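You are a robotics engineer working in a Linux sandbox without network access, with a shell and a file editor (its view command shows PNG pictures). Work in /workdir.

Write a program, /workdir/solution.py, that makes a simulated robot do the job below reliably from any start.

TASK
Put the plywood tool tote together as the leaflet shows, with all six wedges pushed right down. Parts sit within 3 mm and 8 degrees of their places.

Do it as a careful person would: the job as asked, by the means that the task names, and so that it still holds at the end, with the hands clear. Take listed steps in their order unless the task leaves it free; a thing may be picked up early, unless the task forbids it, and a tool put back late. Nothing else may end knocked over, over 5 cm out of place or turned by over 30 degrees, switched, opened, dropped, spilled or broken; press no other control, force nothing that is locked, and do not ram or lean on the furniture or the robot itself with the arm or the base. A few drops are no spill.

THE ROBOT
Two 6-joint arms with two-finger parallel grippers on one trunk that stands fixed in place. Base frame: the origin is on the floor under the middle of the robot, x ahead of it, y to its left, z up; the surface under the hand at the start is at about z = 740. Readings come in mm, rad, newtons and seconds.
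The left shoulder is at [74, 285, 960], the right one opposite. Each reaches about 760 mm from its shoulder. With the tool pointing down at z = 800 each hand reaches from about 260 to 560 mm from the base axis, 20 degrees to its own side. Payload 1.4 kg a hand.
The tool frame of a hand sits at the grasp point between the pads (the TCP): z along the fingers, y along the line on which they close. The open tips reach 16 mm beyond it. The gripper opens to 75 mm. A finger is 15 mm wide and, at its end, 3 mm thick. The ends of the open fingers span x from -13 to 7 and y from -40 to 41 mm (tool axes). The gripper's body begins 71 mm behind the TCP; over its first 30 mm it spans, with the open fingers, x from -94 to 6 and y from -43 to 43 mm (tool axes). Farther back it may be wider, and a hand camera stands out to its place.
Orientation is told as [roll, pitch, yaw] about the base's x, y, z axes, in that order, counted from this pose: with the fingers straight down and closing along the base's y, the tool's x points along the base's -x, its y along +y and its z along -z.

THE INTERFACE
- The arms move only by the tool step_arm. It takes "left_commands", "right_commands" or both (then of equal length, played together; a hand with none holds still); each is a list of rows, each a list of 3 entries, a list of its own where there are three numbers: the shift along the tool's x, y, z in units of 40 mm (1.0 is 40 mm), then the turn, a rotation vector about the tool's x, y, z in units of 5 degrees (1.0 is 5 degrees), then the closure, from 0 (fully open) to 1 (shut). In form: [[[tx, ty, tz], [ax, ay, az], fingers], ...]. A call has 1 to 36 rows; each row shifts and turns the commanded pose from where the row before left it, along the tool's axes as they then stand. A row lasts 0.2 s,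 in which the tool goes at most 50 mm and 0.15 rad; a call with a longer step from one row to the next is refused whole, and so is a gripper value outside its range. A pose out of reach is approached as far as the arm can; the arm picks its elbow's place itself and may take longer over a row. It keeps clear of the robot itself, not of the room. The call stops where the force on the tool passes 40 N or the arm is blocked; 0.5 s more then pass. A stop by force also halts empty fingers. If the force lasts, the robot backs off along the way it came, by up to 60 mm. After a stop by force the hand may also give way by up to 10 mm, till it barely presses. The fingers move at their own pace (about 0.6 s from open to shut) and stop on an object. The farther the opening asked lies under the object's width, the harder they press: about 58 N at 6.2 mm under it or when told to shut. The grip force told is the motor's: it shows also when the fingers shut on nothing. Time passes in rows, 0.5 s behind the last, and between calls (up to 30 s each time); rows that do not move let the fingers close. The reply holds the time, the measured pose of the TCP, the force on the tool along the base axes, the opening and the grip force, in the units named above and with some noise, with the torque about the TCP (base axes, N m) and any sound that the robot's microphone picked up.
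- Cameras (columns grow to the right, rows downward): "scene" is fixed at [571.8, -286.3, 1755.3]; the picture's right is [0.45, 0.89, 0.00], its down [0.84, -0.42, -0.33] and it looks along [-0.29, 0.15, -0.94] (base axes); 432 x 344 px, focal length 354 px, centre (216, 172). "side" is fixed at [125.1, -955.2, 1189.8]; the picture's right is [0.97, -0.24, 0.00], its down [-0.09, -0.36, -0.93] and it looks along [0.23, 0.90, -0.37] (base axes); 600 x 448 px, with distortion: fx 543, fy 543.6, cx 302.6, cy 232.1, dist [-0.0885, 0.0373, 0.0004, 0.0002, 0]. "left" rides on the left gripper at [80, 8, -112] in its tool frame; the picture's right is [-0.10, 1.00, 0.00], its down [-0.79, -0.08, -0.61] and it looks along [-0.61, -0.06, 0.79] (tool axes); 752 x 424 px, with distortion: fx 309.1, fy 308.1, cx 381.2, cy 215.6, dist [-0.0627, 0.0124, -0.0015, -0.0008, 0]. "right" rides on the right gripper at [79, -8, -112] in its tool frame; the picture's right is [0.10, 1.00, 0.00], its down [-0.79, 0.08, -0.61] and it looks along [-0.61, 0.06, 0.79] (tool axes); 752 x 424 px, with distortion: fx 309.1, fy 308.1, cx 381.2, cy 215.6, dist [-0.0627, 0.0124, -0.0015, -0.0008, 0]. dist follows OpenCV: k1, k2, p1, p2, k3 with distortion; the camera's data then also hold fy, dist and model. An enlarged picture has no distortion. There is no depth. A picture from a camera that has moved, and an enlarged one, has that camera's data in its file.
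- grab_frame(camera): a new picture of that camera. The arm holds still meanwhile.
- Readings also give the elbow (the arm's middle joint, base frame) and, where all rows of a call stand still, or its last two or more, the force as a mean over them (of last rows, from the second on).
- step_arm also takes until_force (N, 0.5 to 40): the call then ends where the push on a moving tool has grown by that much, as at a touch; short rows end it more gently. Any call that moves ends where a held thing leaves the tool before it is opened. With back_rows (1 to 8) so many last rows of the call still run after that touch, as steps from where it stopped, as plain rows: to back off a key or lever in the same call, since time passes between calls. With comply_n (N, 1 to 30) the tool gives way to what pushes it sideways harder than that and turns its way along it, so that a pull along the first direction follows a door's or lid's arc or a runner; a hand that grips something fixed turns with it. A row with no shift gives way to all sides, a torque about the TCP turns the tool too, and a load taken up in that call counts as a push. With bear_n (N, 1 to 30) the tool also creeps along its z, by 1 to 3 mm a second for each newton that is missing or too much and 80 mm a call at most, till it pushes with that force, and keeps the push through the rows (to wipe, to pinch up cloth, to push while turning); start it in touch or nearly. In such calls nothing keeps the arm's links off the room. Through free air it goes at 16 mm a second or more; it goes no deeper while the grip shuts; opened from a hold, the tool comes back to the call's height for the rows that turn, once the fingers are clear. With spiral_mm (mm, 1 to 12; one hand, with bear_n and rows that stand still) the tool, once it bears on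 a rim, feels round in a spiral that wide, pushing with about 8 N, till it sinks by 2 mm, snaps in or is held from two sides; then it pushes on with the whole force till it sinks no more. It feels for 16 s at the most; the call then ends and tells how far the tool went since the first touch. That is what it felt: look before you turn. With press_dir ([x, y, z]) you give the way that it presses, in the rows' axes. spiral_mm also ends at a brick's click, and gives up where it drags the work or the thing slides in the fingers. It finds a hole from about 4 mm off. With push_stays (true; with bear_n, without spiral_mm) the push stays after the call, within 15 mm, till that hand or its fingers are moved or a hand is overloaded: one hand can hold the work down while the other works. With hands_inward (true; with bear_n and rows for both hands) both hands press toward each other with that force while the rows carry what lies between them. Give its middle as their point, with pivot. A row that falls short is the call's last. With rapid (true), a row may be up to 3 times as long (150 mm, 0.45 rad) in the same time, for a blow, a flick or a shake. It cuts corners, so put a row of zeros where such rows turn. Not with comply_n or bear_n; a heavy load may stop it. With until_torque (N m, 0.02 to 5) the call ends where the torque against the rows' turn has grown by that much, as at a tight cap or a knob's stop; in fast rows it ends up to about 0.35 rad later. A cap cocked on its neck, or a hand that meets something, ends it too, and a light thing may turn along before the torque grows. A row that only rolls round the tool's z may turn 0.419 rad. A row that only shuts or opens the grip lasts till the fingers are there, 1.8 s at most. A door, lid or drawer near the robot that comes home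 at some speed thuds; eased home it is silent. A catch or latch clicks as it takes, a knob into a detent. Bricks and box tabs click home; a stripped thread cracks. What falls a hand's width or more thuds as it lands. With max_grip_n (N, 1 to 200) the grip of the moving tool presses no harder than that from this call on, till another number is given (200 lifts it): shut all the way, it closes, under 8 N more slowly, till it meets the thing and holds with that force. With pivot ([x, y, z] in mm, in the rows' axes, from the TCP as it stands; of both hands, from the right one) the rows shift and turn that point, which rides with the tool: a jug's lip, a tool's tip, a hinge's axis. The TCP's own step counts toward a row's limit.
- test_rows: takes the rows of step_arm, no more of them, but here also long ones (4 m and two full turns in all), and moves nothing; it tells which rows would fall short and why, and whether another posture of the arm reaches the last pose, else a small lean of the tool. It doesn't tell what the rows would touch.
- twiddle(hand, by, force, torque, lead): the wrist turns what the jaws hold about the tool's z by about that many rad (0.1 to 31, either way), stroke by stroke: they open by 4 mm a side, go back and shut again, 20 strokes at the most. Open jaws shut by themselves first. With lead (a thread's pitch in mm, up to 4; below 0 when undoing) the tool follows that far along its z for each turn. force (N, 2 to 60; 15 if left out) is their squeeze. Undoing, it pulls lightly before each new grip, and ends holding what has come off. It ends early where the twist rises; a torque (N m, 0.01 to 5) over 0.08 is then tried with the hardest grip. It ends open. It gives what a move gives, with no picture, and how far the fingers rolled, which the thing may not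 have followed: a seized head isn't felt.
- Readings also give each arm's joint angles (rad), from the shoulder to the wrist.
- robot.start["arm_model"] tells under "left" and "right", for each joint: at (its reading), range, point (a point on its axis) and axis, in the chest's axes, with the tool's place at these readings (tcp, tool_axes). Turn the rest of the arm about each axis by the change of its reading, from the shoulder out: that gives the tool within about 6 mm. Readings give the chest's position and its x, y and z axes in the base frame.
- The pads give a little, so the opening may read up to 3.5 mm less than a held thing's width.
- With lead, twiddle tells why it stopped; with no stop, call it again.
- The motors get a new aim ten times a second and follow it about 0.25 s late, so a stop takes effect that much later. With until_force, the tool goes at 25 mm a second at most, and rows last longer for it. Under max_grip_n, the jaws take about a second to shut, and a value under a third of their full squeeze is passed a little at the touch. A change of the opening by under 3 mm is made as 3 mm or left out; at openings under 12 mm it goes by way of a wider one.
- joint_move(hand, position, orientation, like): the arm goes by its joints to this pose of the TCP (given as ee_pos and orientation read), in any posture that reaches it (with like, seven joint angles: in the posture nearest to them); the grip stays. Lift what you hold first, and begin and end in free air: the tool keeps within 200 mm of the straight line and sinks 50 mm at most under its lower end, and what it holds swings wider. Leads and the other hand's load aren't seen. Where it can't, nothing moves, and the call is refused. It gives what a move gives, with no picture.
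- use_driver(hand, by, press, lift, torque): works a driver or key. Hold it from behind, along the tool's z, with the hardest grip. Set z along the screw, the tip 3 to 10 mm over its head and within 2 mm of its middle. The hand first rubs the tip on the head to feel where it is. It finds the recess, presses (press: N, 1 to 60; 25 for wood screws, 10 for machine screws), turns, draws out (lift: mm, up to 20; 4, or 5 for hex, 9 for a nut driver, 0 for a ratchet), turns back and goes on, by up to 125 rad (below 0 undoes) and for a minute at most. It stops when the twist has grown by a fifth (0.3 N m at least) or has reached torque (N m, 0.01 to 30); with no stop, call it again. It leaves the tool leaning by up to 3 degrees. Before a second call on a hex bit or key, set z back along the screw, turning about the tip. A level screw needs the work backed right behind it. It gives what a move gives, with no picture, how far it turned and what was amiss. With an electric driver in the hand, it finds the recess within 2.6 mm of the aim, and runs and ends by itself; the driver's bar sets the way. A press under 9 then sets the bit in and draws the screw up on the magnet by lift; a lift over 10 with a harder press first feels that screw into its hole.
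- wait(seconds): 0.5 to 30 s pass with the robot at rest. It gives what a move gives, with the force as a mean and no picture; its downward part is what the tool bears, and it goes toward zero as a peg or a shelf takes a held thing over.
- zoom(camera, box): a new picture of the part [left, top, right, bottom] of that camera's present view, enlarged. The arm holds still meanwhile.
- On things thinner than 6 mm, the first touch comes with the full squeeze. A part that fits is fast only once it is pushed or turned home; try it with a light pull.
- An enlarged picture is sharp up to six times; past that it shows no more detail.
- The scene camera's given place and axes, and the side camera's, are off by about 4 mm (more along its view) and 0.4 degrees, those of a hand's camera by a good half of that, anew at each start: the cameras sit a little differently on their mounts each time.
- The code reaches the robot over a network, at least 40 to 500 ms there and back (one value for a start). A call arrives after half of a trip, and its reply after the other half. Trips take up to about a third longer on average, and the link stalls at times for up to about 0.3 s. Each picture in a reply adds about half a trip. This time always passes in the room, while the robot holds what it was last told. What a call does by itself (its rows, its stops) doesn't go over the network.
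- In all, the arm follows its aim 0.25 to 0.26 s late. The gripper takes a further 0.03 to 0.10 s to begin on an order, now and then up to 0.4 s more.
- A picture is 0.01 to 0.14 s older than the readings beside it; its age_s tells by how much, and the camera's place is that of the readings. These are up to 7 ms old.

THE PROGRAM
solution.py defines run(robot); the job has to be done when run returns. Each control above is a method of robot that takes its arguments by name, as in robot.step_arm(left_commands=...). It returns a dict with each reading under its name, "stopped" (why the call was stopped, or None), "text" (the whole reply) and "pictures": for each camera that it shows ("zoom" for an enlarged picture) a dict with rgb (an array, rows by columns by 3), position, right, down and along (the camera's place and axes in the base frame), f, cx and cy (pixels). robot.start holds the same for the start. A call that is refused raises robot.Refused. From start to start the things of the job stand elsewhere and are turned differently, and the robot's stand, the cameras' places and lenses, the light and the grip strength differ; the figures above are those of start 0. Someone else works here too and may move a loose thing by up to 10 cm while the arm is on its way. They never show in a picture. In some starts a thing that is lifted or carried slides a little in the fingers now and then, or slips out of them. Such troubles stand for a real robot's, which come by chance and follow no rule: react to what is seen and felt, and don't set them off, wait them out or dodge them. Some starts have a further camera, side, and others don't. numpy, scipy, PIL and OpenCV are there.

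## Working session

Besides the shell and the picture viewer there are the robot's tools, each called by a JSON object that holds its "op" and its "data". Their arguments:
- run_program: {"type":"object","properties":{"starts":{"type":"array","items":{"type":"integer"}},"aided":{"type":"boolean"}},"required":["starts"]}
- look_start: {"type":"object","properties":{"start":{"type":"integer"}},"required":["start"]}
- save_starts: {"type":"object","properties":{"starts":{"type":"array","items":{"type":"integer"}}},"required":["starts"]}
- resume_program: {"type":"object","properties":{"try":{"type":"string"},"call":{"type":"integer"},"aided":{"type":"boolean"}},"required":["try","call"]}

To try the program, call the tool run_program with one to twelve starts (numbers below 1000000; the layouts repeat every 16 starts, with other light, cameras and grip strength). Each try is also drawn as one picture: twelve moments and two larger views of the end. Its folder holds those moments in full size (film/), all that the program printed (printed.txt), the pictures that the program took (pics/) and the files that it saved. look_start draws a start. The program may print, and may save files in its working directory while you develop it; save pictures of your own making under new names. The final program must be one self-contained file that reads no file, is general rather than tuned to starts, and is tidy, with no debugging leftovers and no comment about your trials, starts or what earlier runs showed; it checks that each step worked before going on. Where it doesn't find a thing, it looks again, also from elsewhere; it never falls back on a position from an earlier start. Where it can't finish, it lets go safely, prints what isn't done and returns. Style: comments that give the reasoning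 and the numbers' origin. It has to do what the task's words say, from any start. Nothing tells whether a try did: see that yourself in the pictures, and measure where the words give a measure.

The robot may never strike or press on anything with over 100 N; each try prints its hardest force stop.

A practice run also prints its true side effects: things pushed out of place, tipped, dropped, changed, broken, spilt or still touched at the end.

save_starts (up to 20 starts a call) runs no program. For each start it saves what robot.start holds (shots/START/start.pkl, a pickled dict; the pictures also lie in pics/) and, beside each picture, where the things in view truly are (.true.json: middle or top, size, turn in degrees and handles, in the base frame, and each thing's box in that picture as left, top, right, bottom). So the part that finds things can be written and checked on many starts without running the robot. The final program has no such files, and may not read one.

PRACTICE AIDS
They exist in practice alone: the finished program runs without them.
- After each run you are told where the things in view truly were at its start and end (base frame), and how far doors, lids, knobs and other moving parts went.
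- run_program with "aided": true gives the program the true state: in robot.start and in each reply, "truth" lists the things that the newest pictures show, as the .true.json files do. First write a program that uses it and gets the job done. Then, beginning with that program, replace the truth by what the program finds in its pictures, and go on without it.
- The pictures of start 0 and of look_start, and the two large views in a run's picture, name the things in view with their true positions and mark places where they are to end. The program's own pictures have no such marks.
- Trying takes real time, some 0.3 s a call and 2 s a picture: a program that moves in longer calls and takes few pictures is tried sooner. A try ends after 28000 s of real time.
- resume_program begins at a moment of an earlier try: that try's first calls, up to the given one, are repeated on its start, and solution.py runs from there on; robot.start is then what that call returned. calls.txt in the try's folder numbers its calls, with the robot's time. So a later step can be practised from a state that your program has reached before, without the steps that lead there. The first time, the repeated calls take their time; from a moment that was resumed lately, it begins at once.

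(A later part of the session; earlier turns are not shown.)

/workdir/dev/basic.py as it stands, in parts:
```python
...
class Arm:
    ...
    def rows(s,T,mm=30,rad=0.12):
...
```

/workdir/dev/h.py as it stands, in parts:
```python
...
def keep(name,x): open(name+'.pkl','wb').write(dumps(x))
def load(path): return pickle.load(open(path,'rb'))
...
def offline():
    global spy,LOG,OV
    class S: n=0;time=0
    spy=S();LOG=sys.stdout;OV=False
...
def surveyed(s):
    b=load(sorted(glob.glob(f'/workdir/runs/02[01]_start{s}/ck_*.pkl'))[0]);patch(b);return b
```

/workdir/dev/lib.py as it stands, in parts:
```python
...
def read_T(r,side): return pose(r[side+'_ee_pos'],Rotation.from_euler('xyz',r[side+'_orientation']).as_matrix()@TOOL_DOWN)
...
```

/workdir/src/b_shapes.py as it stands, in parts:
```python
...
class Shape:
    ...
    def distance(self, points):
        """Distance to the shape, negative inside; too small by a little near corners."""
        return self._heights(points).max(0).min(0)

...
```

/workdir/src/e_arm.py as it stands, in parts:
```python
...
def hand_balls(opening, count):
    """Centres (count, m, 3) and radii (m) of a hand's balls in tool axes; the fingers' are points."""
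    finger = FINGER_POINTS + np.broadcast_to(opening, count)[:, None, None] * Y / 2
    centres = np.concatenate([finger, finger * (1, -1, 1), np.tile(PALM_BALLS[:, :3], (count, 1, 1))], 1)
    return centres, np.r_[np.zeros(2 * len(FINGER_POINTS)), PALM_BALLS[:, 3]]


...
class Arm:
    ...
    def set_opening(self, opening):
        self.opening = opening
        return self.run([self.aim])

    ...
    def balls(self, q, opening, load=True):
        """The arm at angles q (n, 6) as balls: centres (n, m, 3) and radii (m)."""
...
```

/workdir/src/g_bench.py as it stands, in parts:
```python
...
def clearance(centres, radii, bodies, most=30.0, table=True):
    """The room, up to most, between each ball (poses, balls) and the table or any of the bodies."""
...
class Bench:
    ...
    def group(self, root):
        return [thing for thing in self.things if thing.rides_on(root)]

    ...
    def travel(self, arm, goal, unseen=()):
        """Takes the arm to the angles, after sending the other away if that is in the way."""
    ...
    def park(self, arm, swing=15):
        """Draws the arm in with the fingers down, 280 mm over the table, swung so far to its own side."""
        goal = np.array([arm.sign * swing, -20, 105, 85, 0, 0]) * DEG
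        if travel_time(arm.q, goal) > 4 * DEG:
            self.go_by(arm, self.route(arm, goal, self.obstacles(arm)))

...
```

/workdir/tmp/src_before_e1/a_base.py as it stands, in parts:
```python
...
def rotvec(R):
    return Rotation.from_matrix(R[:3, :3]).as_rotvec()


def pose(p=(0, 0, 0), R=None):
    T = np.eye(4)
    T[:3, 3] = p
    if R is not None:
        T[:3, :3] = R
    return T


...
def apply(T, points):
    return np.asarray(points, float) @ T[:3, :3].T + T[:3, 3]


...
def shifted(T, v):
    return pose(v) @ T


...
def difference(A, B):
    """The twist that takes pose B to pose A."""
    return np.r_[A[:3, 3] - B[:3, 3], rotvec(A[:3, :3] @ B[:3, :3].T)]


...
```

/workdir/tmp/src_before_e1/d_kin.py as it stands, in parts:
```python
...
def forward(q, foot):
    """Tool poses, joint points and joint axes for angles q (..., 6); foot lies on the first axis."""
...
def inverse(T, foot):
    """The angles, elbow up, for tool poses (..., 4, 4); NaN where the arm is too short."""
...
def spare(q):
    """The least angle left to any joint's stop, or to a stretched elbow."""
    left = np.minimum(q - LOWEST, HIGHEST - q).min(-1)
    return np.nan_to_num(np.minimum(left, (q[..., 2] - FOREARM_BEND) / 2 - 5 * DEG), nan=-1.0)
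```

```bash
cd /workdir; python - <<'E'
import pickle,numpy as np
np.set_printoptions(precision=1,suppress=True,linewidth=200)
c=pickle.load(open('/workdir/runs/031_start0/calls.pkl','rb'))
for n,name,k,r in c:
    if 281<=n<=289 and 'right_ee_pos' in r:
        print(n,name,list(k)[0],len(list(k.values())[0]) if name=='step_arm' else k,r['right_ee_pos'],r['right_orientation'],r['right_wrist_force'],r['stopped'])
        if n in (283,284,285): print(r['text'][:900])
E
sed -n 280,290p runs/031_start0/calls.txt | cut -c1-300
cat > dev/t31.py <<'E'
from h import *
offline()
for f in sorted(glob.glob(sys.argv[1]+'/ck_*.pkl'),key=lambda f:int(f.split('_')[-1][:-4])):
    b=load(f)
    print(f.split('/')[-1],[((a.aim-a.q)/DEG).round(1).tolist() for a in b.arms])
E
cd dev; python t31.py ../runs/031_start0
```

```text
281 step_arm left_commands 4 [255.5, -91.5, 1004.0] [0.637, -0.073, -0.293] [1.0, 0.2, 0.1] None
283 step_arm left_commands 15 [255.0, -91.1, 1003.7] [0.639, -0.073, -0.291] [0.4, -0.3, 0.8] None
time: 459.8
left_ee_pos: [225.7, 340.3, 1045.1]
left_orientation: [-0.01, -0.184, 0.265]
left_wrist_force: [1.9, 0.0, 1.1]
left_torque: [0.03, -0.02, 0.05]
left_finger_gap: 0.0
left_gripper_force: 43.9
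left_joint angles: [-0.25, -0.344, 0.0, 1.827, 1.475, 1.564, 0.016]
left_elbow: [-7.1, 282.9, 1208.9]
right_ee_pos: [255.0, -91.1, 1003.7]
right_orientation: [0.639, -0.073, -0.291]
right_wrist_force: [0.4, -0.3, 0.8]
right_torque: [0.01, -0.01, -0.01]
right_finger_gap: 74.9
right_gripper_force: 0.1
right_joint angles: [0.482, -0.325, 0.0, 2.157, 0.789, 1.175, 0.855]
right_elbow: [3.0, -330.1, 1210.1]
left joints allow a turn about the tool's z of: [1.745, -1.745]
chest position: [0.0, 0.0, 960.1]
chest axes: [[1.0, 0.0, 0.0], [0.0, 1.0, 0.0], [0.0, 0.0, 1.0]]
284 step_arm right_commands 20 [208.9, -145.9, 845.5] [-0.101, 0.335, 1.187] [-1.0, -1.5, -0.4] None
time: 463.9
left_ee_pos: [225.5, 340.4, 1045.0]
left_orientation: [-0.01, -0.184, 0.265]
left_wrist_force: [1.0, -0.7, 0.8]
left_torque: [-0.03, -0.01, 0.07]
left_finger_gap: 0.0
left_gripper_force: 45.4
left_joint angles: [-0.251, -0.344, 0.0, 1.829, 1.475, 1.564, 0.016]
left_elbow: [-7.1, 282.9, 1208.9]
right_ee_pos: [208.9, -145.9, 845.5]
right_orientation: [-0.101, 0.335, 1.187]
right_wrist_force: [-1.0, -1.5, -0.4]
right_torque: [0.01, -0.02, 0.02]
right_finger_gap: 32.4
right_gripper_force: 0.0
right_joint angles: [0.974, 0.382, 0.0, 2.049, 1.016, 1.74, -0.204]
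right_elbow: [127.1, -202.0, 1204.9]
right hand out of reach, approached as far as the arm can: row 17 (row 17: the arm would meet the robot's body; short by 4.0 mm and 0.07 rad)
right joints allow a turn about the tool's z of: [2.443, -1.92]
chest position: [0.0, 0.0, 960.1]
chest axes: [[1.0, 0.0, 0.0], [0.0, 1.0, 0.0], [0
285 joint_move hand {'hand': 'right', 'position': [208.9, -145.9, 845.5], 'orientation': [-0.10099999999999998, 0.33499999999999996, 1.187]} [208.9, -146.1, 845.2] [-0.101, 0.335, 1.185] [-0.2, -0.3, 0.4] None
time: 464.8
left_ee_pos: [225.5, 340.4, 1045.0]
left_orientation: [-0.01, -0.182, 0.265]
left_wrist_force: [0.7, -0.8, 0.9]
left_torque: [-0.03, 0.0, 0.02]
left_finger_gap: 0.0
left_gripper_force: 44.8
left_joint angles: [-0.251, -0.344, 0.0, 1.829, 1.475, 1.564, 0.016]
left_elbow: [-7.1, 282.9, 1208.9]
right_ee_pos: [208.9, -146.1, 845.2]
right_orientation: [-0.101, 0.335, 1.185]
right_wrist_force: [-0.2, -0.3, 0.4]
right_torque: [-0.02, 0.02, 0.01]
right_finger_gap: 32.4
right_gripper_force: 0.0
right_joint angles: [0.974, 0.384, 0.0, 2.049, 1.016, 1.738, -0.202]
right_elbow: [127.1, -202.0, 1204.9]
chest position: [0.0, 0.0, 960.1]
chest axes: [[1.0, 0.0, 0.0], [0.0, 1.0, 0.0], [0.0, 0.0, 1.0]]
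286 step_arm left_commands 14 [208.9, -146.1, 845.2] [-0.101, 0.335, 1.185] [0.0, -0.9, -0.7] None
287 step_arm right_commands 27 [16.6, -461.7, 1041.3] [-0.009, -0.164, -1.823] [0.6, 0.2, -0.5] None
280 436.0 s step_arm
281 437.6 s step_arm
282 437.8 s zoom
283 459.8 s step_arm
284 463.9 s step_arm
285 464.8 s joint_move
286 468.3 s step_arm
287 474.9 s step_arm
288 475.1 s grab_frame
289 475.4 s zoom
290 475.9 s zoom
ck_19.pkl [[-0.2, 0.9, -0.3, -0.2, -0.7, -0.0], [0.4, 0.5, 0.3, -0.3, 0.6, 0.1]]
ck_32.pkl [[0.2, 0.0, 0.0, 0.4, 0.5, 0.4], [0.0, -0.3, -0.5, 0.4, 0.1, 0.1]]
ck_49.pkl [[0.1, 0.1, -0.1, 0.4, 0.5, 0.3], [-0.1, -1.0, -0.0, 0.4, 0.1, 0.1]]
ck_59.pkl [[0.1, 0.0, -0.1, 0.4, 0.5, 0.3], [0.0, -0.5, -0.4, 0.4, -0.0, 0.2]]
ck_77.pkl [[0.0, 0.1, -0.2, 0.4, 0.5, 0.2], [-0.2, -0.9, -0.1, 0.4, 0.3, -0.3]]
ck_87.pkl [[0.0, 0.2, -0.3, 0.4, 0.5, 0.2], [0.1, -0.1, -0.6, 0.6, -0.0, -0.2]]
ck_99.pkl [[-0.0, 0.2, -0.3, 0.3, 0.5, 0.2], [-0.2, -1.0, -0.0, 0.2, 0.1, -0.1]]
ck_109.pkl [[0.1, 0.3, -0.3, 0.3, 0.4, 0.2], [-0.0, -0.2, -0.4, 0.7, -0.1, -0.2]]
ck_127.pkl [[0.1, 0.3, -0.3, 0.3, 0.4, 0.2], [0.0, -0.3, -0.6, 0.7, -0.1, 0.1]]
ck_138.pkl [[-0.2, -0.5, -0.2, 0.3, -0.0, 0.1], [-0.5, 0.1, -0.3, 0.6, 0.4, 0.2]]
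ck_160.pkl [[0.3, -0.6, 0.2, 0.1, -0.4, 0.2], [-0.4, 0.2, -0.4, 0.6, 0.4, 0.2]]
ck_169.pkl [[-0.0, -0.0, -1.0, 0.2, 0.0, 0.0], [-0.4, 0.2, -0.5, 0.5, 0.4, 0.1]]
ck_200.pkl [[0.1, -0.5, -0.3, 0.4, -0.2, 0.2], [0.1, -0.8, -0.3, 0.4, 0.1, -0.3]]
ck_210.pkl [[0.1, -0.4, -0.2, 0.3, -0.2, 0.2], [0.1, -0.4, -1.1, 0.5, 0.2, 0.1]]
ck_237.pkl [[-0.1, -0.6, -0.4, 0.4, -0.0, 0.0], [-0.0, -0.5, -0.5, 0.4, 0.2, -0.2]]
ck_247.pkl [[-0.0, -0.4, -0.2, 0.6, -0.3, 0.2], [0.0, -0.4, -0.4, 0.5, 0.1, -0.1]]
ck_273.pkl [[0.2, -0.8, 0.6, 0.3, -0.3, 0.2], [0.6, -0.4, 0.1, -0.4, 0.3, 0.6]]
ck_282.pkl [[0.2, -1.2, 0.0, 0.3, -0.1, 0.0], [0.5, -0.4, 0.0, -0.4, 0.2, 0.5]]
ck_285.pkl [[0.7, -0.2, 0.1, 0.6, 0.4, 0.8], [0.1, -0.0, -0.0, 0.1, -0.0, -0.1]]
ck_293.pkl [[-0.4, 0.0, -0.1, 0.5, 0.3, -0.3], [-0.5, -0.4, -0.7, 0.4, 0.5, 0.1]]
ck_304.pkl [[-0.0, -0.6, -0.3, 1.0, -0.3, 0.2], [-0.2, -0.3, -0.4, 0.4, 0.4, 0.1]]
ck_330.pkl [[0.1, -1.1, -0.2, 0.6, -0.1, 0.2], [0.1, 0.6, 0.2, -0.4, 0.5, -0.0]]
ck_340.pkl [[-0.0, -1.1, -0.2, 0.4, -0.0, 0.1], [0.0, 0.5, 0.2, -0.4, 0.5, -0.0]]
ck_351.pkl [[0.1, -0.2, -0.1, 0.7, 0.6, 0.3], [1.9, 1.1, -0.3, 0.4, -1.7, -2.3]]
ck_361.pkl [[-0.3, 0.8, -0.8, -0.5, -0.5, -0.3], [4.3, 1.6, -3.6, 1.8, -1.3, -0.6]]
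ck_370.pkl [[0.3, -0.2, -0.3, 0.8, 0.5, 0.2], [7.9, -0.9, -0.8, 0.8, -0.5, 2.9]]
ck_380.pkl [[-0.0, 0.5, -0.3, -0.2, -0.7, 0.0], [4.3, 1.7, -3.7, 1.8, -1.4, -0.7]]
ck_389.pkl [[-0.1, -0.3, -0.3, 0.8, 0.7, -0.2], [8.2, -0.7, -0.5, 0.7, -0.8, 3.3]]
ck_410.pkl [[-0.2, -0.2, -0.5, 0.6, 0.7, -0.2], [2.1, 0.7, -0.2, 0.1, -1.4, -2.3]]
ck_414.pkl [[-0.2, -0.2, -0.5, 0.6, 0.5, -0.1], [2.6, 0.5, 2.1, -2.6, -1.6, -3.4]]
ck_417.pkl [[-0.2, -0.2, -0.5, 0.6, 0.5, -0.2], [2.6, 0.8, -1.6, -1.3, -0.1, -2.7]]
ck_428.pkl [[-0.2, -0.1, -0.5, 0.6, 0.6, -0.2], [1.3, 1.2, -0.7, 0.6, -0.9, -3.1]]
ck_438.pkl [[-0.2, 0.6, 0.2, 0.1, -0.4, 0.0], [3.8, 2.0, -3.3, 1.1, -1.4, -1.0]]
ck_447.pkl [[0.1, -0.2, -1.1, 0.6, 0.4, 0.2], [7.7, -0.9, -1.5, 0.4, -0.5, 3.0]]
ck_457.pkl [[-0.1, 0.8, -0.0, 0.1, -0.6, 0.0], [3.9, 2.1, -3.2, 0.9, -1.4, -0.9]]
ck_466.pkl [[-0.3, -0.4, -0.8, 0.6, 0.5, -0.3], [7.9, -1.0, -1.6, 0.6, -0.7, 3.1]]
ck_496.pkl [[-0.4, -0.3, -0.5, 0.5, 0.4, -0.4], [1.7, 1.6, -1.0, 0.4, -1.4, -2.8]]
ck_500.pkl [[-0.4, -0.3, -0.5, 0.5, 0.4, -0.4], [2.7, 0.7, 0.6, -1.6, -1.3, -3.5]]
ck_503.pkl [[-0.4, -0.3, -0.5, 0.5, 0.4, -0.4], [2.8, 1.1, -1.7, -0.6, -0.5, -2.3]]
ck_514.pkl [[-0.4, -0.2, -0.4, 0.5, 0.4, -0.4], [1.6, 0.9, -0.2, 0.4, -1.7, -2.2]]
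```

```bash
cd /workdir; python - <<'E'
import pickle,numpy as np,glob,re,collections
c=pickle.load(open('/workdir/runs/031_start0/calls.pkl','rb'))
for n,name,k,r in c:
    if 340<=n<=351 and 'right_ee_pos' in r:
        extra=[l for l in r['text'].splitlines() if not re.match(r'(left_|right_|time|chest)',l)]
        print(n,name,list(k)[0],len(list(k.values())[0]) if name=='step_arm' else k,r['right_ee_pos'],r['right_orientation'],r['time'],extra)
kinds=collections.Counter()
for f in glob.glob('/workdir/runs/0[23]*/calls.pkl'):
    for n,name,k,r in pickle.load(open(f,'rb')):
        for l in r.get('text','').splitlines():
            if not re.match(r'(left_|right_|time|chest)',l): kinds[re.sub(r'-?\d+\.?\d*','#',l)[:170]]+=1
for k,v in kinds.most_common(): print(v,k)
E
```

```text
341 step_arm left_commands 15 [299.2, -193.5, 969.0] [0.396, 0.204, -0.517] 578.7 ["left joints allow a turn about the tool's z of: [1.745, -1.745]"]
342 step_arm right_commands 20 [213.4, -155.8, 842.7] [-0.064, 0.375, 1.375] 583.4 ["right joints allow a turn about the tool's z of: [2.618, -0.175]"]
345 step_arm right_commands 7 [211.2, -171.3, 811.3] [-0.061, 0.389, 1.382] 586.3 ["right joints allow a turn about the tool's z of: [2.618, -0.175]"]
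347 step_arm right_commands 10 [211.0, -179.9, 791.8] [-0.063, 0.381, 1.377] 589.4 ["right joints allow a turn about the tool's z of: [2.618, -0.175]"]
349 step_arm right_commands 1 [211.1, -179.8, 791.9] [-0.065, 0.381, 1.377] 590.9 ["right joints allow a turn about the tool's z of: [2.618, -0.175]"]
350 step_arm right_commands 7 [211.3, -181.1, 824.6] [-0.061, 0.347, 1.291] 593.1 ["right joints allow a turn about the tool's z of: [2.618, -0.349]"]
3027 # times; it has an f, cx and cy of its own
2376 right joints allow a turn about the tool's z of: [#, #]
2198 left joints allow a turn about the tool's z of: [#, #]
1692 taken
308 stops so far: #
86 every row is in reach
16 left hand would fall short: row #, #, #, #, #, #, # (row #: the arm would meet the robot's body; short by # mm and # rad; no clear posture reaches the last pose from here
13 left hand would fall short: row #, #, #, #, #, #, #, #, #, # (row #: the arm would meet the robot's body; short by # mm and # rad; no clear posture reaches the last pose 
9 left hand would fall short: row #, #, #, #, #, #, #, #, #, #, # (row #: the arm would meet the robot's body; short by # mm and # rad; no clear posture reaches the last po
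9 left hand would fall short: row #, #, #, #, #, #, #, #, #, #, #, #, #, #, #, #, #, #, #, #, #, #, #, #, #, #, #, #, #, #, # (row #: the arm would meet the robot's body; s
9 left hand would fall short: row #, #, #, #, #, #, #, #, #, #, #, #, #, # (row #: the arm would meet the robot's body; short by # mm and # rad; no clear posture reaches th
9 left hand would fall short: row #, #, #, #, #, #, #, #, #, #, #, #, # (row #: the arm would meet the robot's body; short by # mm and # rad; no clear posture reaches the l
8 left hand would fall short: row #, #, #, #, #, #, #, # (row #: the arm would meet the robot's body; short by # mm and # rad; no clear posture reaches the last pose from h
8 left hand would fall short: row #, #, #, #, #, #, #, #, #, #, #, #, #, #, #, # (row #: the arm would meet the robot's body; short by # mm and # rad; no clear posture reac
8 left hand would fall short: row #, #, #, #, # (row #: the arm would meet the robot's body; short by # mm and # rad; no clear posture reaches the last pose from here)
6 left hand would fall short: row #, #, #, #, #, #, #, #, #, #, #, #, #, #, # (row #: the arm would meet the robot's body; short by # mm and # rad; no clear posture reaches
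5 left hand would fall short: row #, #, #, #, #, #, #, #, #, #, #, #, #, #, #, #, # (row #: the arm would meet the robot's body; short by # mm and # rad; no clear posture r
5 left hand would fall short: row #, # (row #: the arm would meet the robot's body; short by # mm and # rad; no clear posture reaches the last pose from here; it does with 
5 left hand would fall short: row #, #, # (row #: the arm would meet the robot's body; short by # mm and # rad; no clear posture reaches the last pose from here; it does wi
5 left hand would fall short: row #, #, #, # (row #: the arm would meet the robot's body; short by # mm and # rad; no clear posture reaches the last pose from here; it does
4 left hand would fall short: row #, #, #, #, #, # (row #: the arm would meet the robot's body; short by # mm and # rad; no clear posture reaches the last pose from here; i
4 left hand would fall short: row #, #, #, #, #, # (row #: the arm would meet the robot's body; short by # mm and # rad; no clear posture reaches the last pose from here)
4 left hand would fall short: row #, #, #, #, #, #, #, #, #, #, #, #, #, #, #, #, #, #, #, # (row #: the arm would meet the robot's body; short by # mm and # rad; no clear 
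4 left hand would fall short: row #, #, #, #, #, #, #, #, #, #, #, #, #, #, #, #, #, #, #, #, #, #, #, #, #, #, #, #, #, #, #, # (row #: the arm would meet the robot's body
4 left hand would fall short: row #, #, #, #, #, #, #, #, #, #, #, # (row #: the arm would meet the robot's body; short by # mm and # rad; no clear posture reaches the last
4 the left upper arm leant on something, up to # N
3 left hand would fall short: row #, #, #, #, #, #, #, #, #, #, #, #, #, #, #, #, #, # (row #: the arm would meet the robot's body; short by # mm and # rad; no clear postur
3 left hand would fall short: row #, #, # (row #: the arm would meet the robot's body; short by # mm and # rad; no clear posture reaches the last pose from here)
3 left hand would fall short: row #, #, #, #, #, #, #, #, #, #, #, #, #, #, #, #, #, #, #, #, # (row #: the arm would meet the robot's body; short by # mm and # rad; no cle
3 left hand would fall short: row #, #, #, # (row #: the arm would meet the robot's body; short by # mm and # rad; no clear posture reaches the last pose from here)
3 left hand would fall short: row #, #, #, #, #, #, #, #, # (row #: the arm would meet the robot's body; short by # mm and # rad; no clear posture reaches the last pose fro
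2 left hand out of reach, approached as far as the arm can: row # (row #: the arm would meet the robot's body; short by # mm and # rad)
2 right hand out of reach, approached as far as the arm can: row # (row #: the arm would meet the robot's body; short by # mm and # rad)
2 left hand would fall short: row # (row #: the arm would meet the robot's body; short by # mm and # rad; no clear posture reaches the last pose from here; it does with the
2 left hand would fall short: row #, #, #, #, #, #, #, #, #, #, #, #, #, #, #, #, #, #, # (row #: the arm would meet the robot's body; short by # mm and # rad; no clear pos
2 left hand would fall short: row #, #, #, #, # (row #: the arm would meet the robot's body; short by # mm and # rad; no clear posture reaches the last pose from here; it d
2 left hand would fall short: row #, #, #, #, #, #, #, #, #, #, #, #, #, #, #, #, #, #, #, #, #, #, #, # (row #: the arm would meet the robot's body; short by # mm and # ra
2 left hand would fall short: row # (row #: the arm would meet the robot's body; short by # mm and # rad; no clear posture reaches the last pose from here)
2 left hand would fall short: row #, #, #, #, #, #, #, #, #, #, #, #, #, #, #, #, #, #, #, #, #, #, # (row #: the arm would meet the robot's body; short by # mm and # rad; 
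1 heard: thud
1 left hand would fall short: row #, #, #, #, #, #, #, #, #, #, #, #, #, #, #, #, #, #, #, #, #, #, #, #, #, #, #, # (row #: the arm would meet the robot's body; short by #
1 left hand would fall short: row #, #, #, #, #, #, #, #, #, #, #, #, #, #, #, #, #, #, #, #, #, #, #, #, #, #, #, #, # (row #: the arm would meet the robot's body; short b
1 left hand would fall short: row #, #, #, #, #, #, #, #, #, #, #, #, #, #, #, #, #, #, #, #, #, #, #, #, # (row #: the arm would meet the robot's body; short by # mm and #
1 left hand would fall short: row #, #, #, #, #, #, #, #, #, #, #, #, #, #, #, #, #, #, #, #, #, # (row #: the arm would meet the robot's body; short by # mm and # rad; no 
1 stopped in row # (left hand): the held thing left the tool; the commanded pose is now the measured one
1 stopped in row # (right hand): the arm was blocked (hand on something outside); the commanded pose is now the measured one
```

```bash
cd /workdir/dev; cat > t32.py <<'E'
from h import *
offline()
run=sys.argv[1];ck=int(sys.argv[2]);side=sys.argv[3];last=int(sys.argv[4])
b=load(f'../runs/{run}/ck_{ck}.pkl');arm=b.arms[side=='right']
T=forward(arm.aim,arm.foot)[0]
for n,name,k,r in load(f'../runs/{run}/calls.pkl'):
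    if ck<n<=last and side+'_commands' in k:
        for i,(t,a,g) in enumerate(k[side+'_commands']):
            T=T@pose(np.array(t)*40,rot(np.array(a)*5*DEG))
            q=inverse(T,arm.foot)
            c,rad=arm.balls(q,75*(1-g),load=False)
            room=clearance(c,rad,[b.trunk],80,False)[0];j=room.argmin()
            if room[j]<45: print(n,i+1,(q/DEG).round(1),'room',room[j].round(1),'ball',j,apply(inv(T),c[0,j]).round(),c[0,j].round())
        print(n,'end: lag',((q-inverse(read_T(r,side),arm.foot))/DEG).round(1),difference(T,read_T(r,side))/SHIFT_TURN,[l for l in r['text'].splitlines() if 'reach' in l])
E
python t32.py 031_start0 282 right 284;python t32.py 031_start0 340 right 350
```

```text
284 8 [ 43.    3.5 120.1  52.5   5.1  16. ] room 42.8 ball 391 [  84.  -23. -126.] [ 160. -184. 1017.]
284 9 [ 44.9   6.2 119.6  53.4   2.9  12. ] room 39.2 ball 391 [  84.  -24. -126.] [ 165. -188. 1012.]
284 10 [ 46.7   8.8 119.2  54.3   0.8   8.1] room 36.9 ball 33 [ 9. 13. -6.] [ 202. -117.  886.]
284 11 [ 48.5  11.5 118.7  55.2  -1.3   4.1] room 33.9 ball 33 [ 9. 13. -6.] [ 199. -124.  878.]
284 12 [ 50.3  14.  118.3  56.1  -3.3   0.3] room 30.9 ball 45 [ 10.  14. -13.] [ 196. -128.  878.]
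284 13 [ 52.1  16.6 117.9  56.9  -5.4  -3.6] room 29.1 ball 45 [ 10.  14. -13.] [ 194. -134.  872.]
284 14 [ 53.6  18.7 117.5  57.7  -7.1  -6.7] room 26.3 ball 59 [ 11.  17. -22.] [ 190. -135.  876.]
284 15 [ 55.1  20.8 117.2  58.4  -8.8  -9.9] room 24.8 ball 59 [ 12.  17. -22.] [ 190. -140.  872.]
284 16 [ 56.5  22.8 116.9  59.  -10.3 -12.8] room 24.6 ball 59 [ 12.  17. -22.] [ 190. -144.  869.]
284 17 [ 57.6  24.4 116.6  59.6 -11.6 -15.2] room 22.6 ball 73 [  5.  22. -32.] [ 188. -135.  872.]
284 18 [ 58.6  26.  116.3  60.1 -12.8 -17.5] room 17.0 ball 361 [-63.  28. -76.] [195. -58. 880.]
284 19 [ 59.7  27.5 116.1  60.6 -14.1 -19.9] room 11.5 ball 361 [-62.  28. -76.] [189. -59. 875.]
284 20 [ 60.3  28.3 115.9  60.9 -14.7 -21. ] room 8.9 ball 361 [-62.  28. -76.] [187. -61. 872.]
284 end: lag [ 4.5  6.3 -1.5  2.7 -5.1 -9.4] [ 1.08 -7.38 -8.29 -8.78  3.84 14.84] ["right hand out of reach, approached as far as the arm can: row 17 (row 17: the arm would meet the robot's body; short by 4.0 mm and 0.07 rad)"]
342 13 [ 41.7  16.1 117.9  58.8  -1.3  -5.6] room 44.5 ball 59 [  9.  19. -24.] [ 210. -153.  887.]
342 14 [ 44.2  17.2 118.2  58.5  -3.1  -8.2] room 40.8 ball 59 [ 10.  19. -23.] [ 206. -154.  882.]
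342 15 [ 47.   18.4 118.6  58.1  -5.  -11.3] room 36.9 ball 75 [ 10.  22. -33.] [ 200. -151.  887.]
342 16 [ 50.   19.6 119.   57.7  -7.1 -14.5] room 32.0 ball 75 [ 11.  22. -33.] [ 196. -151.  882.]
342 17 [ 52.8  20.8 119.3  57.3  -9.  -17.4] room 27.9 ball 75 [ 12.  22. -33.] [ 193. -152.  878.]
342 18 [ 55.3  21.9 119.6  57.  -10.7 -20. ] room 24.9 ball 361 [-64.  29. -76.] [202. -67. 888.]
342 19 [ 57.7  22.9 119.9  56.7 -12.3 -22.6] room 14.6 ball 356 [-79.  30. -75.] [193. -51. 876.]
342 20 [ 58.9  23.4 120.1  56.5 -13.2 -23.9] room 9.7 ball 356 [-79.  30. -75.] [187. -51. 873.]
342 end: lag [ 2.4  1.4  0.7 -0.9 -1.8 -2.8] [-1.9   0.17 -5.68 -2.    0.38  5.63] []
345 1 [ 57.1  24.5 120.1  56.5 -13.2 -20.9] room 16.6 ball 361 [-63.  28. -76.] [195. -70. 874.]
345 2 [ 56.7  23.6 124.9  49.8 -12.  -25.1] room 10.2 ball 366 [-47.  27. -77.] [188. -93. 869.]
345 3 [ 58.1  27.8 124.2  50.1 -15.  -23.9] room 7.0 ball 376 [-14.  25. -77.] [ 185. -124.  869.]
345 4 [ 56.9  24.6 125.9  47.8 -12.5 -26. ] room 8.7 ball 371 [-30.  26. -77.] [ 187. -110.  867.]
345 5 [ 57.8  27.  124.3  49.7 -14.4 -24.2] room 8.1 ball 376 [-14.  25. -77.] [ 186. -123.  871.]
345 6 [ 57.3  25.8 125.1  48.7 -13.4 -25.1] room 8.6 ball 371 [-30.  26. -77.] [ 187. -109.  865.]
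345 7 [ 57.4  26.1 124.9  49.  -13.7 -24.9] room 8.5 ball 371 [-30.  26. -77.] [ 187. -109.  865.]
345 end: lag [ 2.1  1.1  0.2 -0.5 -1.6 -2.4] [-0.11  1.39 -2.91 -1.48  0.09  4.84] []
347 1 [ 56.   27.4 124.9  49.1 -13.7 -22.2] room 10.6 ball 376 [-15.  25. -77.] [ 189. -127.  867.]
347 2 [ 55.4  25.9 128.5  43.7 -12.3 -26.2] room 8.3 ball 381 [  2.  24. -78.] [ 186. -148.  866.]
347 3 [ 56.8  29.7 127.3  44.5 -15.2 -24.9] room 6.9 ball 381 [  2.  23. -78.] [ 185. -148.  857.]
347 4 [ 55.6  26.5 129.   42.2 -12.7 -27. ] room 8.6 ball 381 [  2.  24. -78.] [ 187. -149.  861.]
347 5 [ 56.6  29.3 127.1  44.5 -14.9 -24.9] room 8.0 ball 381 [  2.  23. -78.] [ 186. -147.  859.]
347 6 [ 55.8  27.  128.6  42.6 -13.1 -26.6] room 8.5 ball 381 [  2.  24. -78.] [ 187. -149.  861.]
347 7 [ 56.5  28.8 127.4  44.1 -14.5 -25.3] room 8.1 ball 381 [  2.  23. -78.] [ 186. -147.  859.]
347 8 [ 56.   27.5 128.3  43.  -13.5 -26.3] room 8.4 ball 381 [  2.  23. -78.] [ 186. -148.  860.]
347 9 [ 56.3  28.3 127.8  43.7 -14.1 -25.7] room 8.2 ball 381 [  2.  23. -78.] [ 186. -148.  860.]
347 10 [ 56.2  28.  128.   43.4 -13.9 -25.9] room 8.3 ball 381 [  2.  23. -78.] [ 186. -148.  860.]
347 end: lag [ 1.9  1.2  0.1 -0.4 -1.6 -2.5] [ 0.31  0.54 -2.54 -1.62  0.2   4.81] []
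349 1 [ 56.2  28.  128.   43.4 -13.9 -25.9] room 8.3 ball 381 [  2.  23. -78.] [ 186. -148.  860.]
349 end: lag [ 1.9  1.2  0.1 -0.4 -1.6 -2.6] [ 0.21  0.44 -2.64 -1.6   0.31  4.76] []
350 1 [ 54.2  26.9 126.9  45.4 -12.9 -22.5] room 12.0 ball 381 [  2.  23. -78.] [ 190. -146.  867.]
350 2 [ 53.6  23.9 127.8  45.4 -11.5 -23.8] room 12.3 ball 381 [  2.  24. -78.] [ 190. -148.  875.]
350 3 [ 54.2  24.6 126.3  48.3 -12.9 -22.5] room 13.8 ball 376 [-15.  25. -78.] [ 192. -132.  873.]
350 4 [ 53.5  21.7 127.1  48.3 -11.5 -23.9] room 15.6 ball 371 [-31.  26. -77.] [ 194. -118.  876.]
350 5 [ 54.2  22.4 125.5  51.2 -13.  -22.5] room 16.5 ball 371 [-31.  26. -77.] [ 194. -117.  880.]
350 6 [ 53.5  20.1 126.5  50.5 -11.5 -23.9] room 17.3 ball 366 [-47.  28. -77.] [ 195. -103.  879.]
350 7 [ 53.9  21.2 126.2  51.1 -12.3 -23.2] room 16.1 ball 366 [-47.  28. -77.] [ 194. -104.  876.]
350 end: lag [ 1.9  1.1 -0.3  0.4 -1.7 -2.3] [ 0.34  0.41 -0.42 -1.88  0.26  4.54] []
```

```bash
cd /workdir/dev; cat exp1.py; cat t29.py; ls ../runs/028_start0 ../runs/029_start0 | head -30; tail -30 ../runs/029_start0/log.txt | cut -c1-200
```

```text
arm=job.arms[0];job.park(arm.other,105)
T0=pose((300,120,900),TOOL_DOWN);job.travel(arm,inverse(T0,arm.foot))
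rng=np.random.default_rng(1);out=[]
for opening in (75,30):
    arm.set_opening(opening)
    n=5000
    T=np.tile(np.eye(4),(n,1,1))
    az,lean,spin=rng.uniform((-np.pi,0,-np.pi),(np.pi,65*DEG,np.pi),(n,3)).T
    T[:,:3,:3]=Rotation.from_euler('ZYZ',np.c_[az,np.pi-lean,spin]).as_matrix();T[:,:3,3]=rng.uniform((150,-50,760),(300,400,900),(n,3))
    q=inverse(T,arm.foot);ok=spare(q)>8*DEG;T,q=T[ok],q[ok]
    c,rad=hand_balls(opening,len(T));room=clearance(carried(T,c),rad,[job.trunk],80,False).min(1)
    for k in np.flatnonzero((room>-12)&(room<25))[:130]:
        far=shifted(T[k],(70,0,0))
        if not spare(inverse(far,arm.foot))>0: continue
        qs=[arm.aim+(inverse(far,arm.foot)-arm.aim)*s for s in (0,.33,.66,1)]
        P=[forward(a,arm.foot)[0] for a in qs]+[shifted(T[k],(s,0,0)) for s in range(40,-21,-2)]
        rows=[[((inv(a)@b)[:3,3]/40).tolist(),(rotvec(inv(a)@b)/(5*DEG)).tolist(),1-opening/75] for a,b in zip(P,P[1:])]
        try: r=robot.test_rows(left_commands=rows)
        except robot.Refused as e: r={'text':'REFUSED '+str(e)}
        out.append((opening,T[k],q[k],r['text']))
        if len(out)<3: say(r)
keep('probe',out)
from h import *
offline()
ims=[]
for s in range(16):
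    b=surveyed(s);d=glob.glob(f'/workdir/runs/02[01]_start{s}')[0]
    f=sorted(glob.glob(d+'/pics/*scene.png'))
    f=[x for x in f if not os.path.basename(x).startswith('000')][0]
    rgb=np.array(Image.open(f).convert('RGB'))
    p=Picture({**b.lenses['scene'],'rgb':rgb},b.scene)
    for a in b.arms: a.show(np.array([a.sign*105,-20,105,85,0,0])*DEG)
    c=corners_of([t for t in b.things if t.shape in(BLOCK,HOLDER,REST)])
    near=c[:,0].min();lo,hi=c[:,1].min(),c[:,1].max()
    print(s,round(near),[(round(y),round(abs(table_side(p,near,y,b.hiders())-y))) for y in (hi,lo)],end=';  ')
../runs/028_start0:
calls.txt
film
film.png
log.txt
pics
printed.txt
solution.py

../runs/029_start0:
calls.pkl
calls.txt
film
film.png
log.txt
pics
printed.txt
probe.pkl
solution.py
[  23   31.6] {'stopped': None, 'text': "left hand would fall short: row 29, 30, 31, 32, 33, 34 (row 29: the arm would meet the robot's body; short by 4.0 mm and 0.0 rad; no clear posture reaches the 
[  24   31.6] {'stopped': None, 'text': "left hand would fall short: row 17, 18, 19, 20, 21, 22, 23, 24, 25, 26, 27, 28, 29, 30, 31, 32, 33, 34 (row 17: the arm would meet the robot's body; short by 4
```

```bash
cd /workdir/dev; cat > t33.py <<'E'
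from h import *
import re
offline()
b=surveyed(0);arm=b.arms[0]
out=load('../runs/029_start0/probe.pkl');rows=[]
for opening,T,q,text in out:
    m=re.search(r'fall short: row (\d+)',text)
    if not m or 'body' not in text: continue
    k=int(m.group(1))
    if k<6: continue
    s=40-2*(k-4)+4
    P=shifted(T,(s,0,0));c,rad=hand_balls(opening,1);c=apply(P,c[0])
    room=b.trunk.shape.distance(apply(inv(b.trunk.T),c))-rad;j=room.argmin()
    rows.append((opening,P))
    if len(rows)<400: print(opening,round(room[j]),apply(inv(P),c[j]).round(),c[j].round(),end=' | ' if len(rows)%3 else '\n')
keep('../tmp/limit',rows);print(len(out),len(rows))
E
python t33.py
```

```text
75 -13 [-96.  61. -63.] [102. 297. 884.] | 75 4 [-26. -53. -30.] [169. 138. 853.] | 75 3 [-96.  61. -53.] [163. 434. 853.]
75 1 [  5. -38.  16.] [166.  71. 850.] | 75 -10 [  87.   -8. -121.] [123. 255. 962.] | 75 -1 [  5. -41.  16.] [164.  32. 814.]
75 3 [-63. -57. -41.] [168.  94. 852.] | 75 0 [  6. -60. -48.] [165. 341. 818.] | 75 1 [-96. -40. -53.] [166.  74. 847.]
75 4 [-32. -49. -20.] [169. 151. 854.] | 75 -14 [  87.   -8. -121.] [ 85. 359. 942.] | 75 0 [  5. -41.  16.] [165. 147. 837.]
75 5 [-96.  61. -63.] [170. 437. 802.] | 75 0 [  5. -43.   2.] [165. 295. 850.] | 75 -2 [-19. -43.   2.] [163. 222. 799.]
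75 4 [ -7. -38.  16.] [169. 370. 854.] | 75 0 [  6. -61. -53.] [165. -57. 833.] | 75 4 [-70.  60. -48.] [168.  88. 854.]
75 1 [-13. -42.   9.] [166. 125. 848.] | 75 -1 [ 5. 41. 16.] [164. 306. 834.] | 75 -1 [ 5. 41. 16.] [164. -19. 838.]
75 0 [  5. -41.  16.] [165. 269. 803.] | 75 -1 [-13. -42.   9.] [164. 302. 849.] | 75 8 [-32. -45. -11.] [173. 240. 852.]
75 -16 [  87.   -8. -121.] [117. 278. 887.] | 75 0 [  6. -57. -41.] [165.  49. 845.] | 75 2 [  6. -61. -63.] [167. 231. 798.]
75 3 [-13.  42.   9.] [167. 226. 853.] | 75 2 [-85. -16. -76.] [178. 353. 865.] | 75 1 [  6. -61. -63.] [166.  -3. 848.]
75 7 [  87.    8. -121.] [140. 306. 942.] | 75 -13 [  87.    8. -121.] [ 92. 240. 917.] | 75 1 [ 5. 41. 16.] [166. 304. 798.]
75 1 [  5. -41.  16.] [166. 190. 839.] | 75 2 [-13. -42.   9.] [167.  74. 851.] | 75 2 [  6.  45. -11.] [167. 316. 852.]
75 7 [-96.  40. -53.] [172. 359. 846.] | 75 -9 [  5. -41.  16.] [106. 274. 884.] | 75 -3 [ -9.  61. -63.] [109. 248. 928.]
75 2 [ -7. -37.  16.] [167. 139. 852.] | 75 -23 [  87.   -8. -121.] [110. 327. 953.] | 75 0 [  5. -41.  16.] [165.  -7. 847.]
75 -1 [  5. -41.  16.] [164.  84. 800.] | 75 -1 [-96.  61. -63.] [164. 416. 836.] | 75 -12 [  87.   -8. -121.] [171. 269. 843.]
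75 1 [  5. -41.  16.] [166. 271. 806.] | 75 7 [ -1. -60. -48.] [171. 153. 857.] | 75 -1 [  6. -60. -48.] [164. 293. 811.]
75 0 [  6.  61. -63.] [165. 368. 835.] | 75 1 [  6. -60. -48.] [166. -56. 823.] | 75 1 [ 5. 42.  9.] [166. 140. 796.]
75 -9 [  87.   -8. -121.] [124. 305. 968.] | 75 4 [-1. 41. 16.] [169. 240. 854.] | 75 -8 [  35.    0. -121.] [167. 239. 853.]
75 1 [  5. -41.  16.] [165. 169. 851.] | 75 -17 [  87.   -8. -121.] [101. 356. 934.] | 75 -2 [  6.  61. -53.] [163. 172. 836.]
75 5 [-78. -60. -48.] [170. 142. 855.] | 75 0 [  6. -49. -20.] [165. 245. 843.] | 75 4 [  6. -61. -63.] [119. 269. 940.]
75 6 [ -7. -41.  16.] [164.  35. 856.] | 75 6 [ -1. -37.  16.] [170. 170. 857.] | 75 8 [  87.    8. -121.] [166. 391. 876.]
75 2 [  6.  39. -20.] [167.  70. 851.] | 75 6 [  5. -37.  16.] [167. 370. 856.] | 75 0 [  5. -41.  16.] [165. -72. 809.]
75 -17 [  87.    8. -121.] [116. 245. 885.] | 75 2 [  6. -57. -41.] [165. 212. 852.] | 75 5 [  6. -53. -30.] [170.  -9. 850.]
75 -3 [-49.  61. -53.] [112. 352. 946.] | 75 -2 [-96. -61. -53.] [163. 146. 830.] | 75 -23 [  87.    8. -121.] [107. 250. 923.]
75 9 [-88. -61. -53.] [167.  84. 859.] | 75 1 [  6.  61. -63.] [166. 409. 840.] | 75 0 [  5. -43.   2.] [165. 336. 795.]
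75 -11 [  87.   -8. -121.] [108. 362. 891.] | 75 -4 [  87.    8. -121.] [179. -34. 860.] | 30 -7 [  87.    8. -121.] [176. 271. 859.]
30 1 [-25.  22.  -4.] [166. 389. 851.] | 30 -1 [  5. -15.  16.] [164. 369. 802.] | 30 9 [-7. 15. 16.] [173. 118. 859.]
30 4 [  87.   -8. -121.] [137. 313. 948.] | 30 -4 [ -4.  33. -76.] [174. 361. 859.] | 30 -4 [-85. -33. -76.] [174. 171. 852.]
30 -11 [  87.   -8. -121.] [172. 130. 819.] | 30 0 [  5. -18.  16.] [165. 122. 849.] | 30 -2 [-85.  33. -76.] [176. 324. 835.]
30 -1 [-96.  38. -53.] [114. 332. 954.] | 30 1 [ 5. 18. 16.] [166.   5. 846.] | 30 5 [  87.    8. -121.] [138. 299. 966.]
30 1 [ -2.  26. -20.] [166. 364. 795.] | 30 1 [ 5. 22. -4.] [166.  69. 798.] | 30 7 [ 5. 18. 16.] [172. 260. 853.]
30 5 [-96.  18. -53.] [165. 386. 855.] | 30 -11 [  87.   -8. -121.] [172. 219. 854.] | 30 2 [ 5. 18. 16.] [167. 190. 851.]
30 5 [ -1. -18.  16.] [170. 326. 855.] | 30 5 [-32. -23. -11.] [166. -45. 855.] | 30 9 [  5. -18.  16.] [170. 161. 859.]
30 2 [  6.  23. -11.] [167.  47. 849.] | 30 2 [ -1. -18.  16.] [167. 228. 850.] | 30 -7 [  87.    8. -121.] [126. 316. 912.]
30 -1 [  5. -21.   2.] [164. 277. 849.] | 30 4 [  6. -30. -30.] [167.  41. 854.] | 30 14 [ -4.  33. -76.] [142. 306. 968.]
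30 -1 [ 5. 15. 16.] [164.  11. 849.] | 30 1 [ 5. 18. 16.] [164. 279. 851.] | 30 -2 [ -4. -33. -76.] [173. 242. 861.]
30 -1 [-96. -38. -53.] [161.  67. 849.] | 30 -14 [  87.   -8. -121.] [109. 341. 964.] | 30 -1 [  5. -18.  16.] [164. 299. 798.]
30 -6 [  87.    8. -121.] [177. 221. 788.] | 30 -20 [  87.   -8. -121.] [113. 275. 907.] | 30 -1 [ 5. 18. 16.] [164. 180. 839.]
30 2 [-42. -30. -30.] [167.  -3. 849.] | 30 -22 [  87.   -8. -121.] [111. 319. 880.] | 30 9 [-63. -35. -41.] [162.  62. 859.]
30 -6 [  87.   -8. -121.] [157.  35. 862.] | 30 7 [-50. -30. -30.] [172. 177. 854.] | 30 1 [ 5. 18. 16.] [166. 372. 845.]
30 5 [  6. -26. -20.] [167.  77. 855.] | 30 -5 [  87.   -8. -121.] [176. -84. 863.] | 30 -1 [ 5. 18. 16.] [164. 171. 813.]
30 1 [  5. -18.  16.] [166. 296. 800.] | 30 -1 [ -7. -18.  16.] [164. 388. 799.] | 30 1 [  5. -23. -11.] [166. 142. 846.]
30 0 [  5. -18.  16.] [165. 316. 836.] | 30 -4 [  87.    8. -121.] [173. 105. 864.] | 30 7 [  5. -15.  16.] [165.  49. 857.]
30 -5 [-85. -33. -76.] [173. -11. 824.] | 30 -1 [-85. -33. -76.] [177.  30. 829.] | 30 -1 [  5. -18.  16.] [164. 317. 847.]
30 -13 [  87.    8. -121.] [120. 275. 886.] | 30 3 [  6. -26. -20.] [165. 146. 853.] | 30 -9 [-85.  33. -76.] [119. 340. 918.]
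30 -5 [-96. -38. -53.] [110. 263. 905.] | 30 2 [ -1.  37. -48.] [166. 355. 852.] | 30 -2 [ -4. -33. -76.] [175.  65. 861.]
30 -4 [ -44.    0. -130.] [185. -30. 877.] | 30 -2 [  87.   -8. -121.] [131. 295. 956.] | 30 5 [-32.  23. -11.] [166. 401. 855.]
30 0 [  5. -18.  16.] [165. 143. 847.] | 30 6 [-50. -30. -30.] [171. 155. 851.] | 30 -9 [  87.   -8. -121.] [124. 289. 951.]
30 1 [ 5. 22. -4.] [164. 158. 794.] | 30 -1 [  6. -26. -20.] [163. 218. 796.] | 30 2 [  6.  30. -30.] [166. 318. 852.]
30 -4 [-85. -33. -76.] [174. 151. 845.] | 30 1 [  6.  23. -11.] [166.  54. 844.] | 30 1 [ 5. 18. 16.] [166.  11. 844.]
30 1 [  5. -19.   9.] [166. 299. 798.] | 30 0 [  5. -22.  -4.] [165. 247. 798.] | 30 8 [-63. -35. -41.] [164.  39. 858.]
252 153
```

```bash
cd /workdir/dev; cat > exp1.py <<'E'
arm=job.arms[1];job.park(arm.other,105)
q0=np.array([35,5,118,55,0,0])*DEG;job.travel(arm,q0)
rng=np.random.default_rng(1);out=[]
arm.set_opening(30)
qs=(np.array([58,24,117,58,-10,-15])+rng.uniform(-1,1,(3000,6))*(18,15,12,20,25,50))*DEG
c,rad=arm.balls(qs,30,load=False);room=clearance(c,rad,[job.trunk],80,True).min(1)
for q in qs[(room>12)&(spare(qs)>5*DEG)][:220]:
    P=[forward(arm.aim+(q-arm.aim)*s,arm.foot)[0] for s in np.linspace(0,1,21)]
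    rows=[[((inv(a)@b)[:3,3]/40).tolist(),(rotvec(inv(a)@b)/(5*DEG)).tolist(),.6] for a,b in zip(P,P[1:])]
    try: r=robot.test_rows(right_commands=rows)
    except robot.Refused as e: r={'text':'REFUSED '+str(e)}
    out.append((arm.aim,q,r['text']))
keep('probe',out)
E
cat > cfg.py <<'E'
OV=False
EXP='/workdir/dev/exp1.py'
RESUME='/workdir/runs/031_start0/ck_19.pkl'
E
```

```text
(no output)
```

{"op": "resume_program", "data": {"try": "031_start0", "call": 19}}

```text
start 0: the program ran to its end; ended at 80 s after 223 calls; force stops 0; side effects: none; picture: runs/032_start0/film.png
truly, at the start (base frame, mm): tote floor middle [372.0, -170.0, 758.0], turned -85.0 degrees; handle bar middle [495.0, -148.0, 767.0], turned -97.0 degrees; tote end middle [362.0, 258.0, 824.0], turned -12.0 degrees; tote side middle [350.0, 205.0, 776.0], turned -12.0 degrees; tote divider middle [338.0, 151.0, 776.0], turned -12.0 degrees; tote end middle [379.0, -508.0, 824.0], turned -9.0 degrees; tote side middle [387.0, -454.0, 776.0], turned -9.0 degrees; tote divider middle [396.0, -399.0, 776.0], turned -9.0 degrees; wedge middle [187.0, 28.0, 763.0], turned -118.0 degrees; wedge middle [252.0, -7.0, 763.0], turned -114.0 degrees; wedge middle [188.0, -106.0, 763.0], turned 28.0 degrees; wedge middle [220.0, -143.0, 770.0], turned -90.0 degrees; wedge middle [276.0, -216.0, 746.0], turned -10.0 degrees; wedge middle [220.0, -235.0, 770.0], turned -90.0 degrees; right panel holder middle [387.0, -454.0, 752.0], turned -99.0 degrees; wedge block middle [220.0, -120.0, 754.0], turned -90.0 degrees
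truly, at the end (base frame, mm): tote floor middle [372.0, -170.0, 758.0], turned -85.0 degrees; handle bar middle [495.0, -148.0, 767.0], turned -97.0 degrees; tote end middle [362.0, 258.0, 824.0], turned -12.0 degrees; tote side middle [350.0, 205.0, 776.0], turned -12.0 degrees; tote divider middle [338.0, 151.0, 776.0], turned -12.0 degrees; tote end middle [379.0, -508.0, 824.0], turned -9.0 degrees; tote side middle [387.0, -454.0, 776.0], turned -9.0 degrees; tote divider middle [396.0, -399.0, 776.0], turned -9.0 degrees; wedge middle [187.0, 28.0, 763.0], turned -118.0 degrees; wedge middle [252.0, -7.0, 763.0], turned -114.0 degrees; wedge middle [188.0, -106.0, 763.0], turned 28.0 degrees; wedge middle [220.0, -143.0, 770.0], turned -90.0 degrees; wedge middle [276.0, -216.0, 746.0], turned -10.0 degrees; wedge middle [220.0, -235.0, 770.0], turned -90.0 degrees; wedge block middle [220.0, -120.0, 754.0], turned -90.0 degrees; handle rest middle [495.0, -148.0, 749.0], turned -97.0 degrees
```

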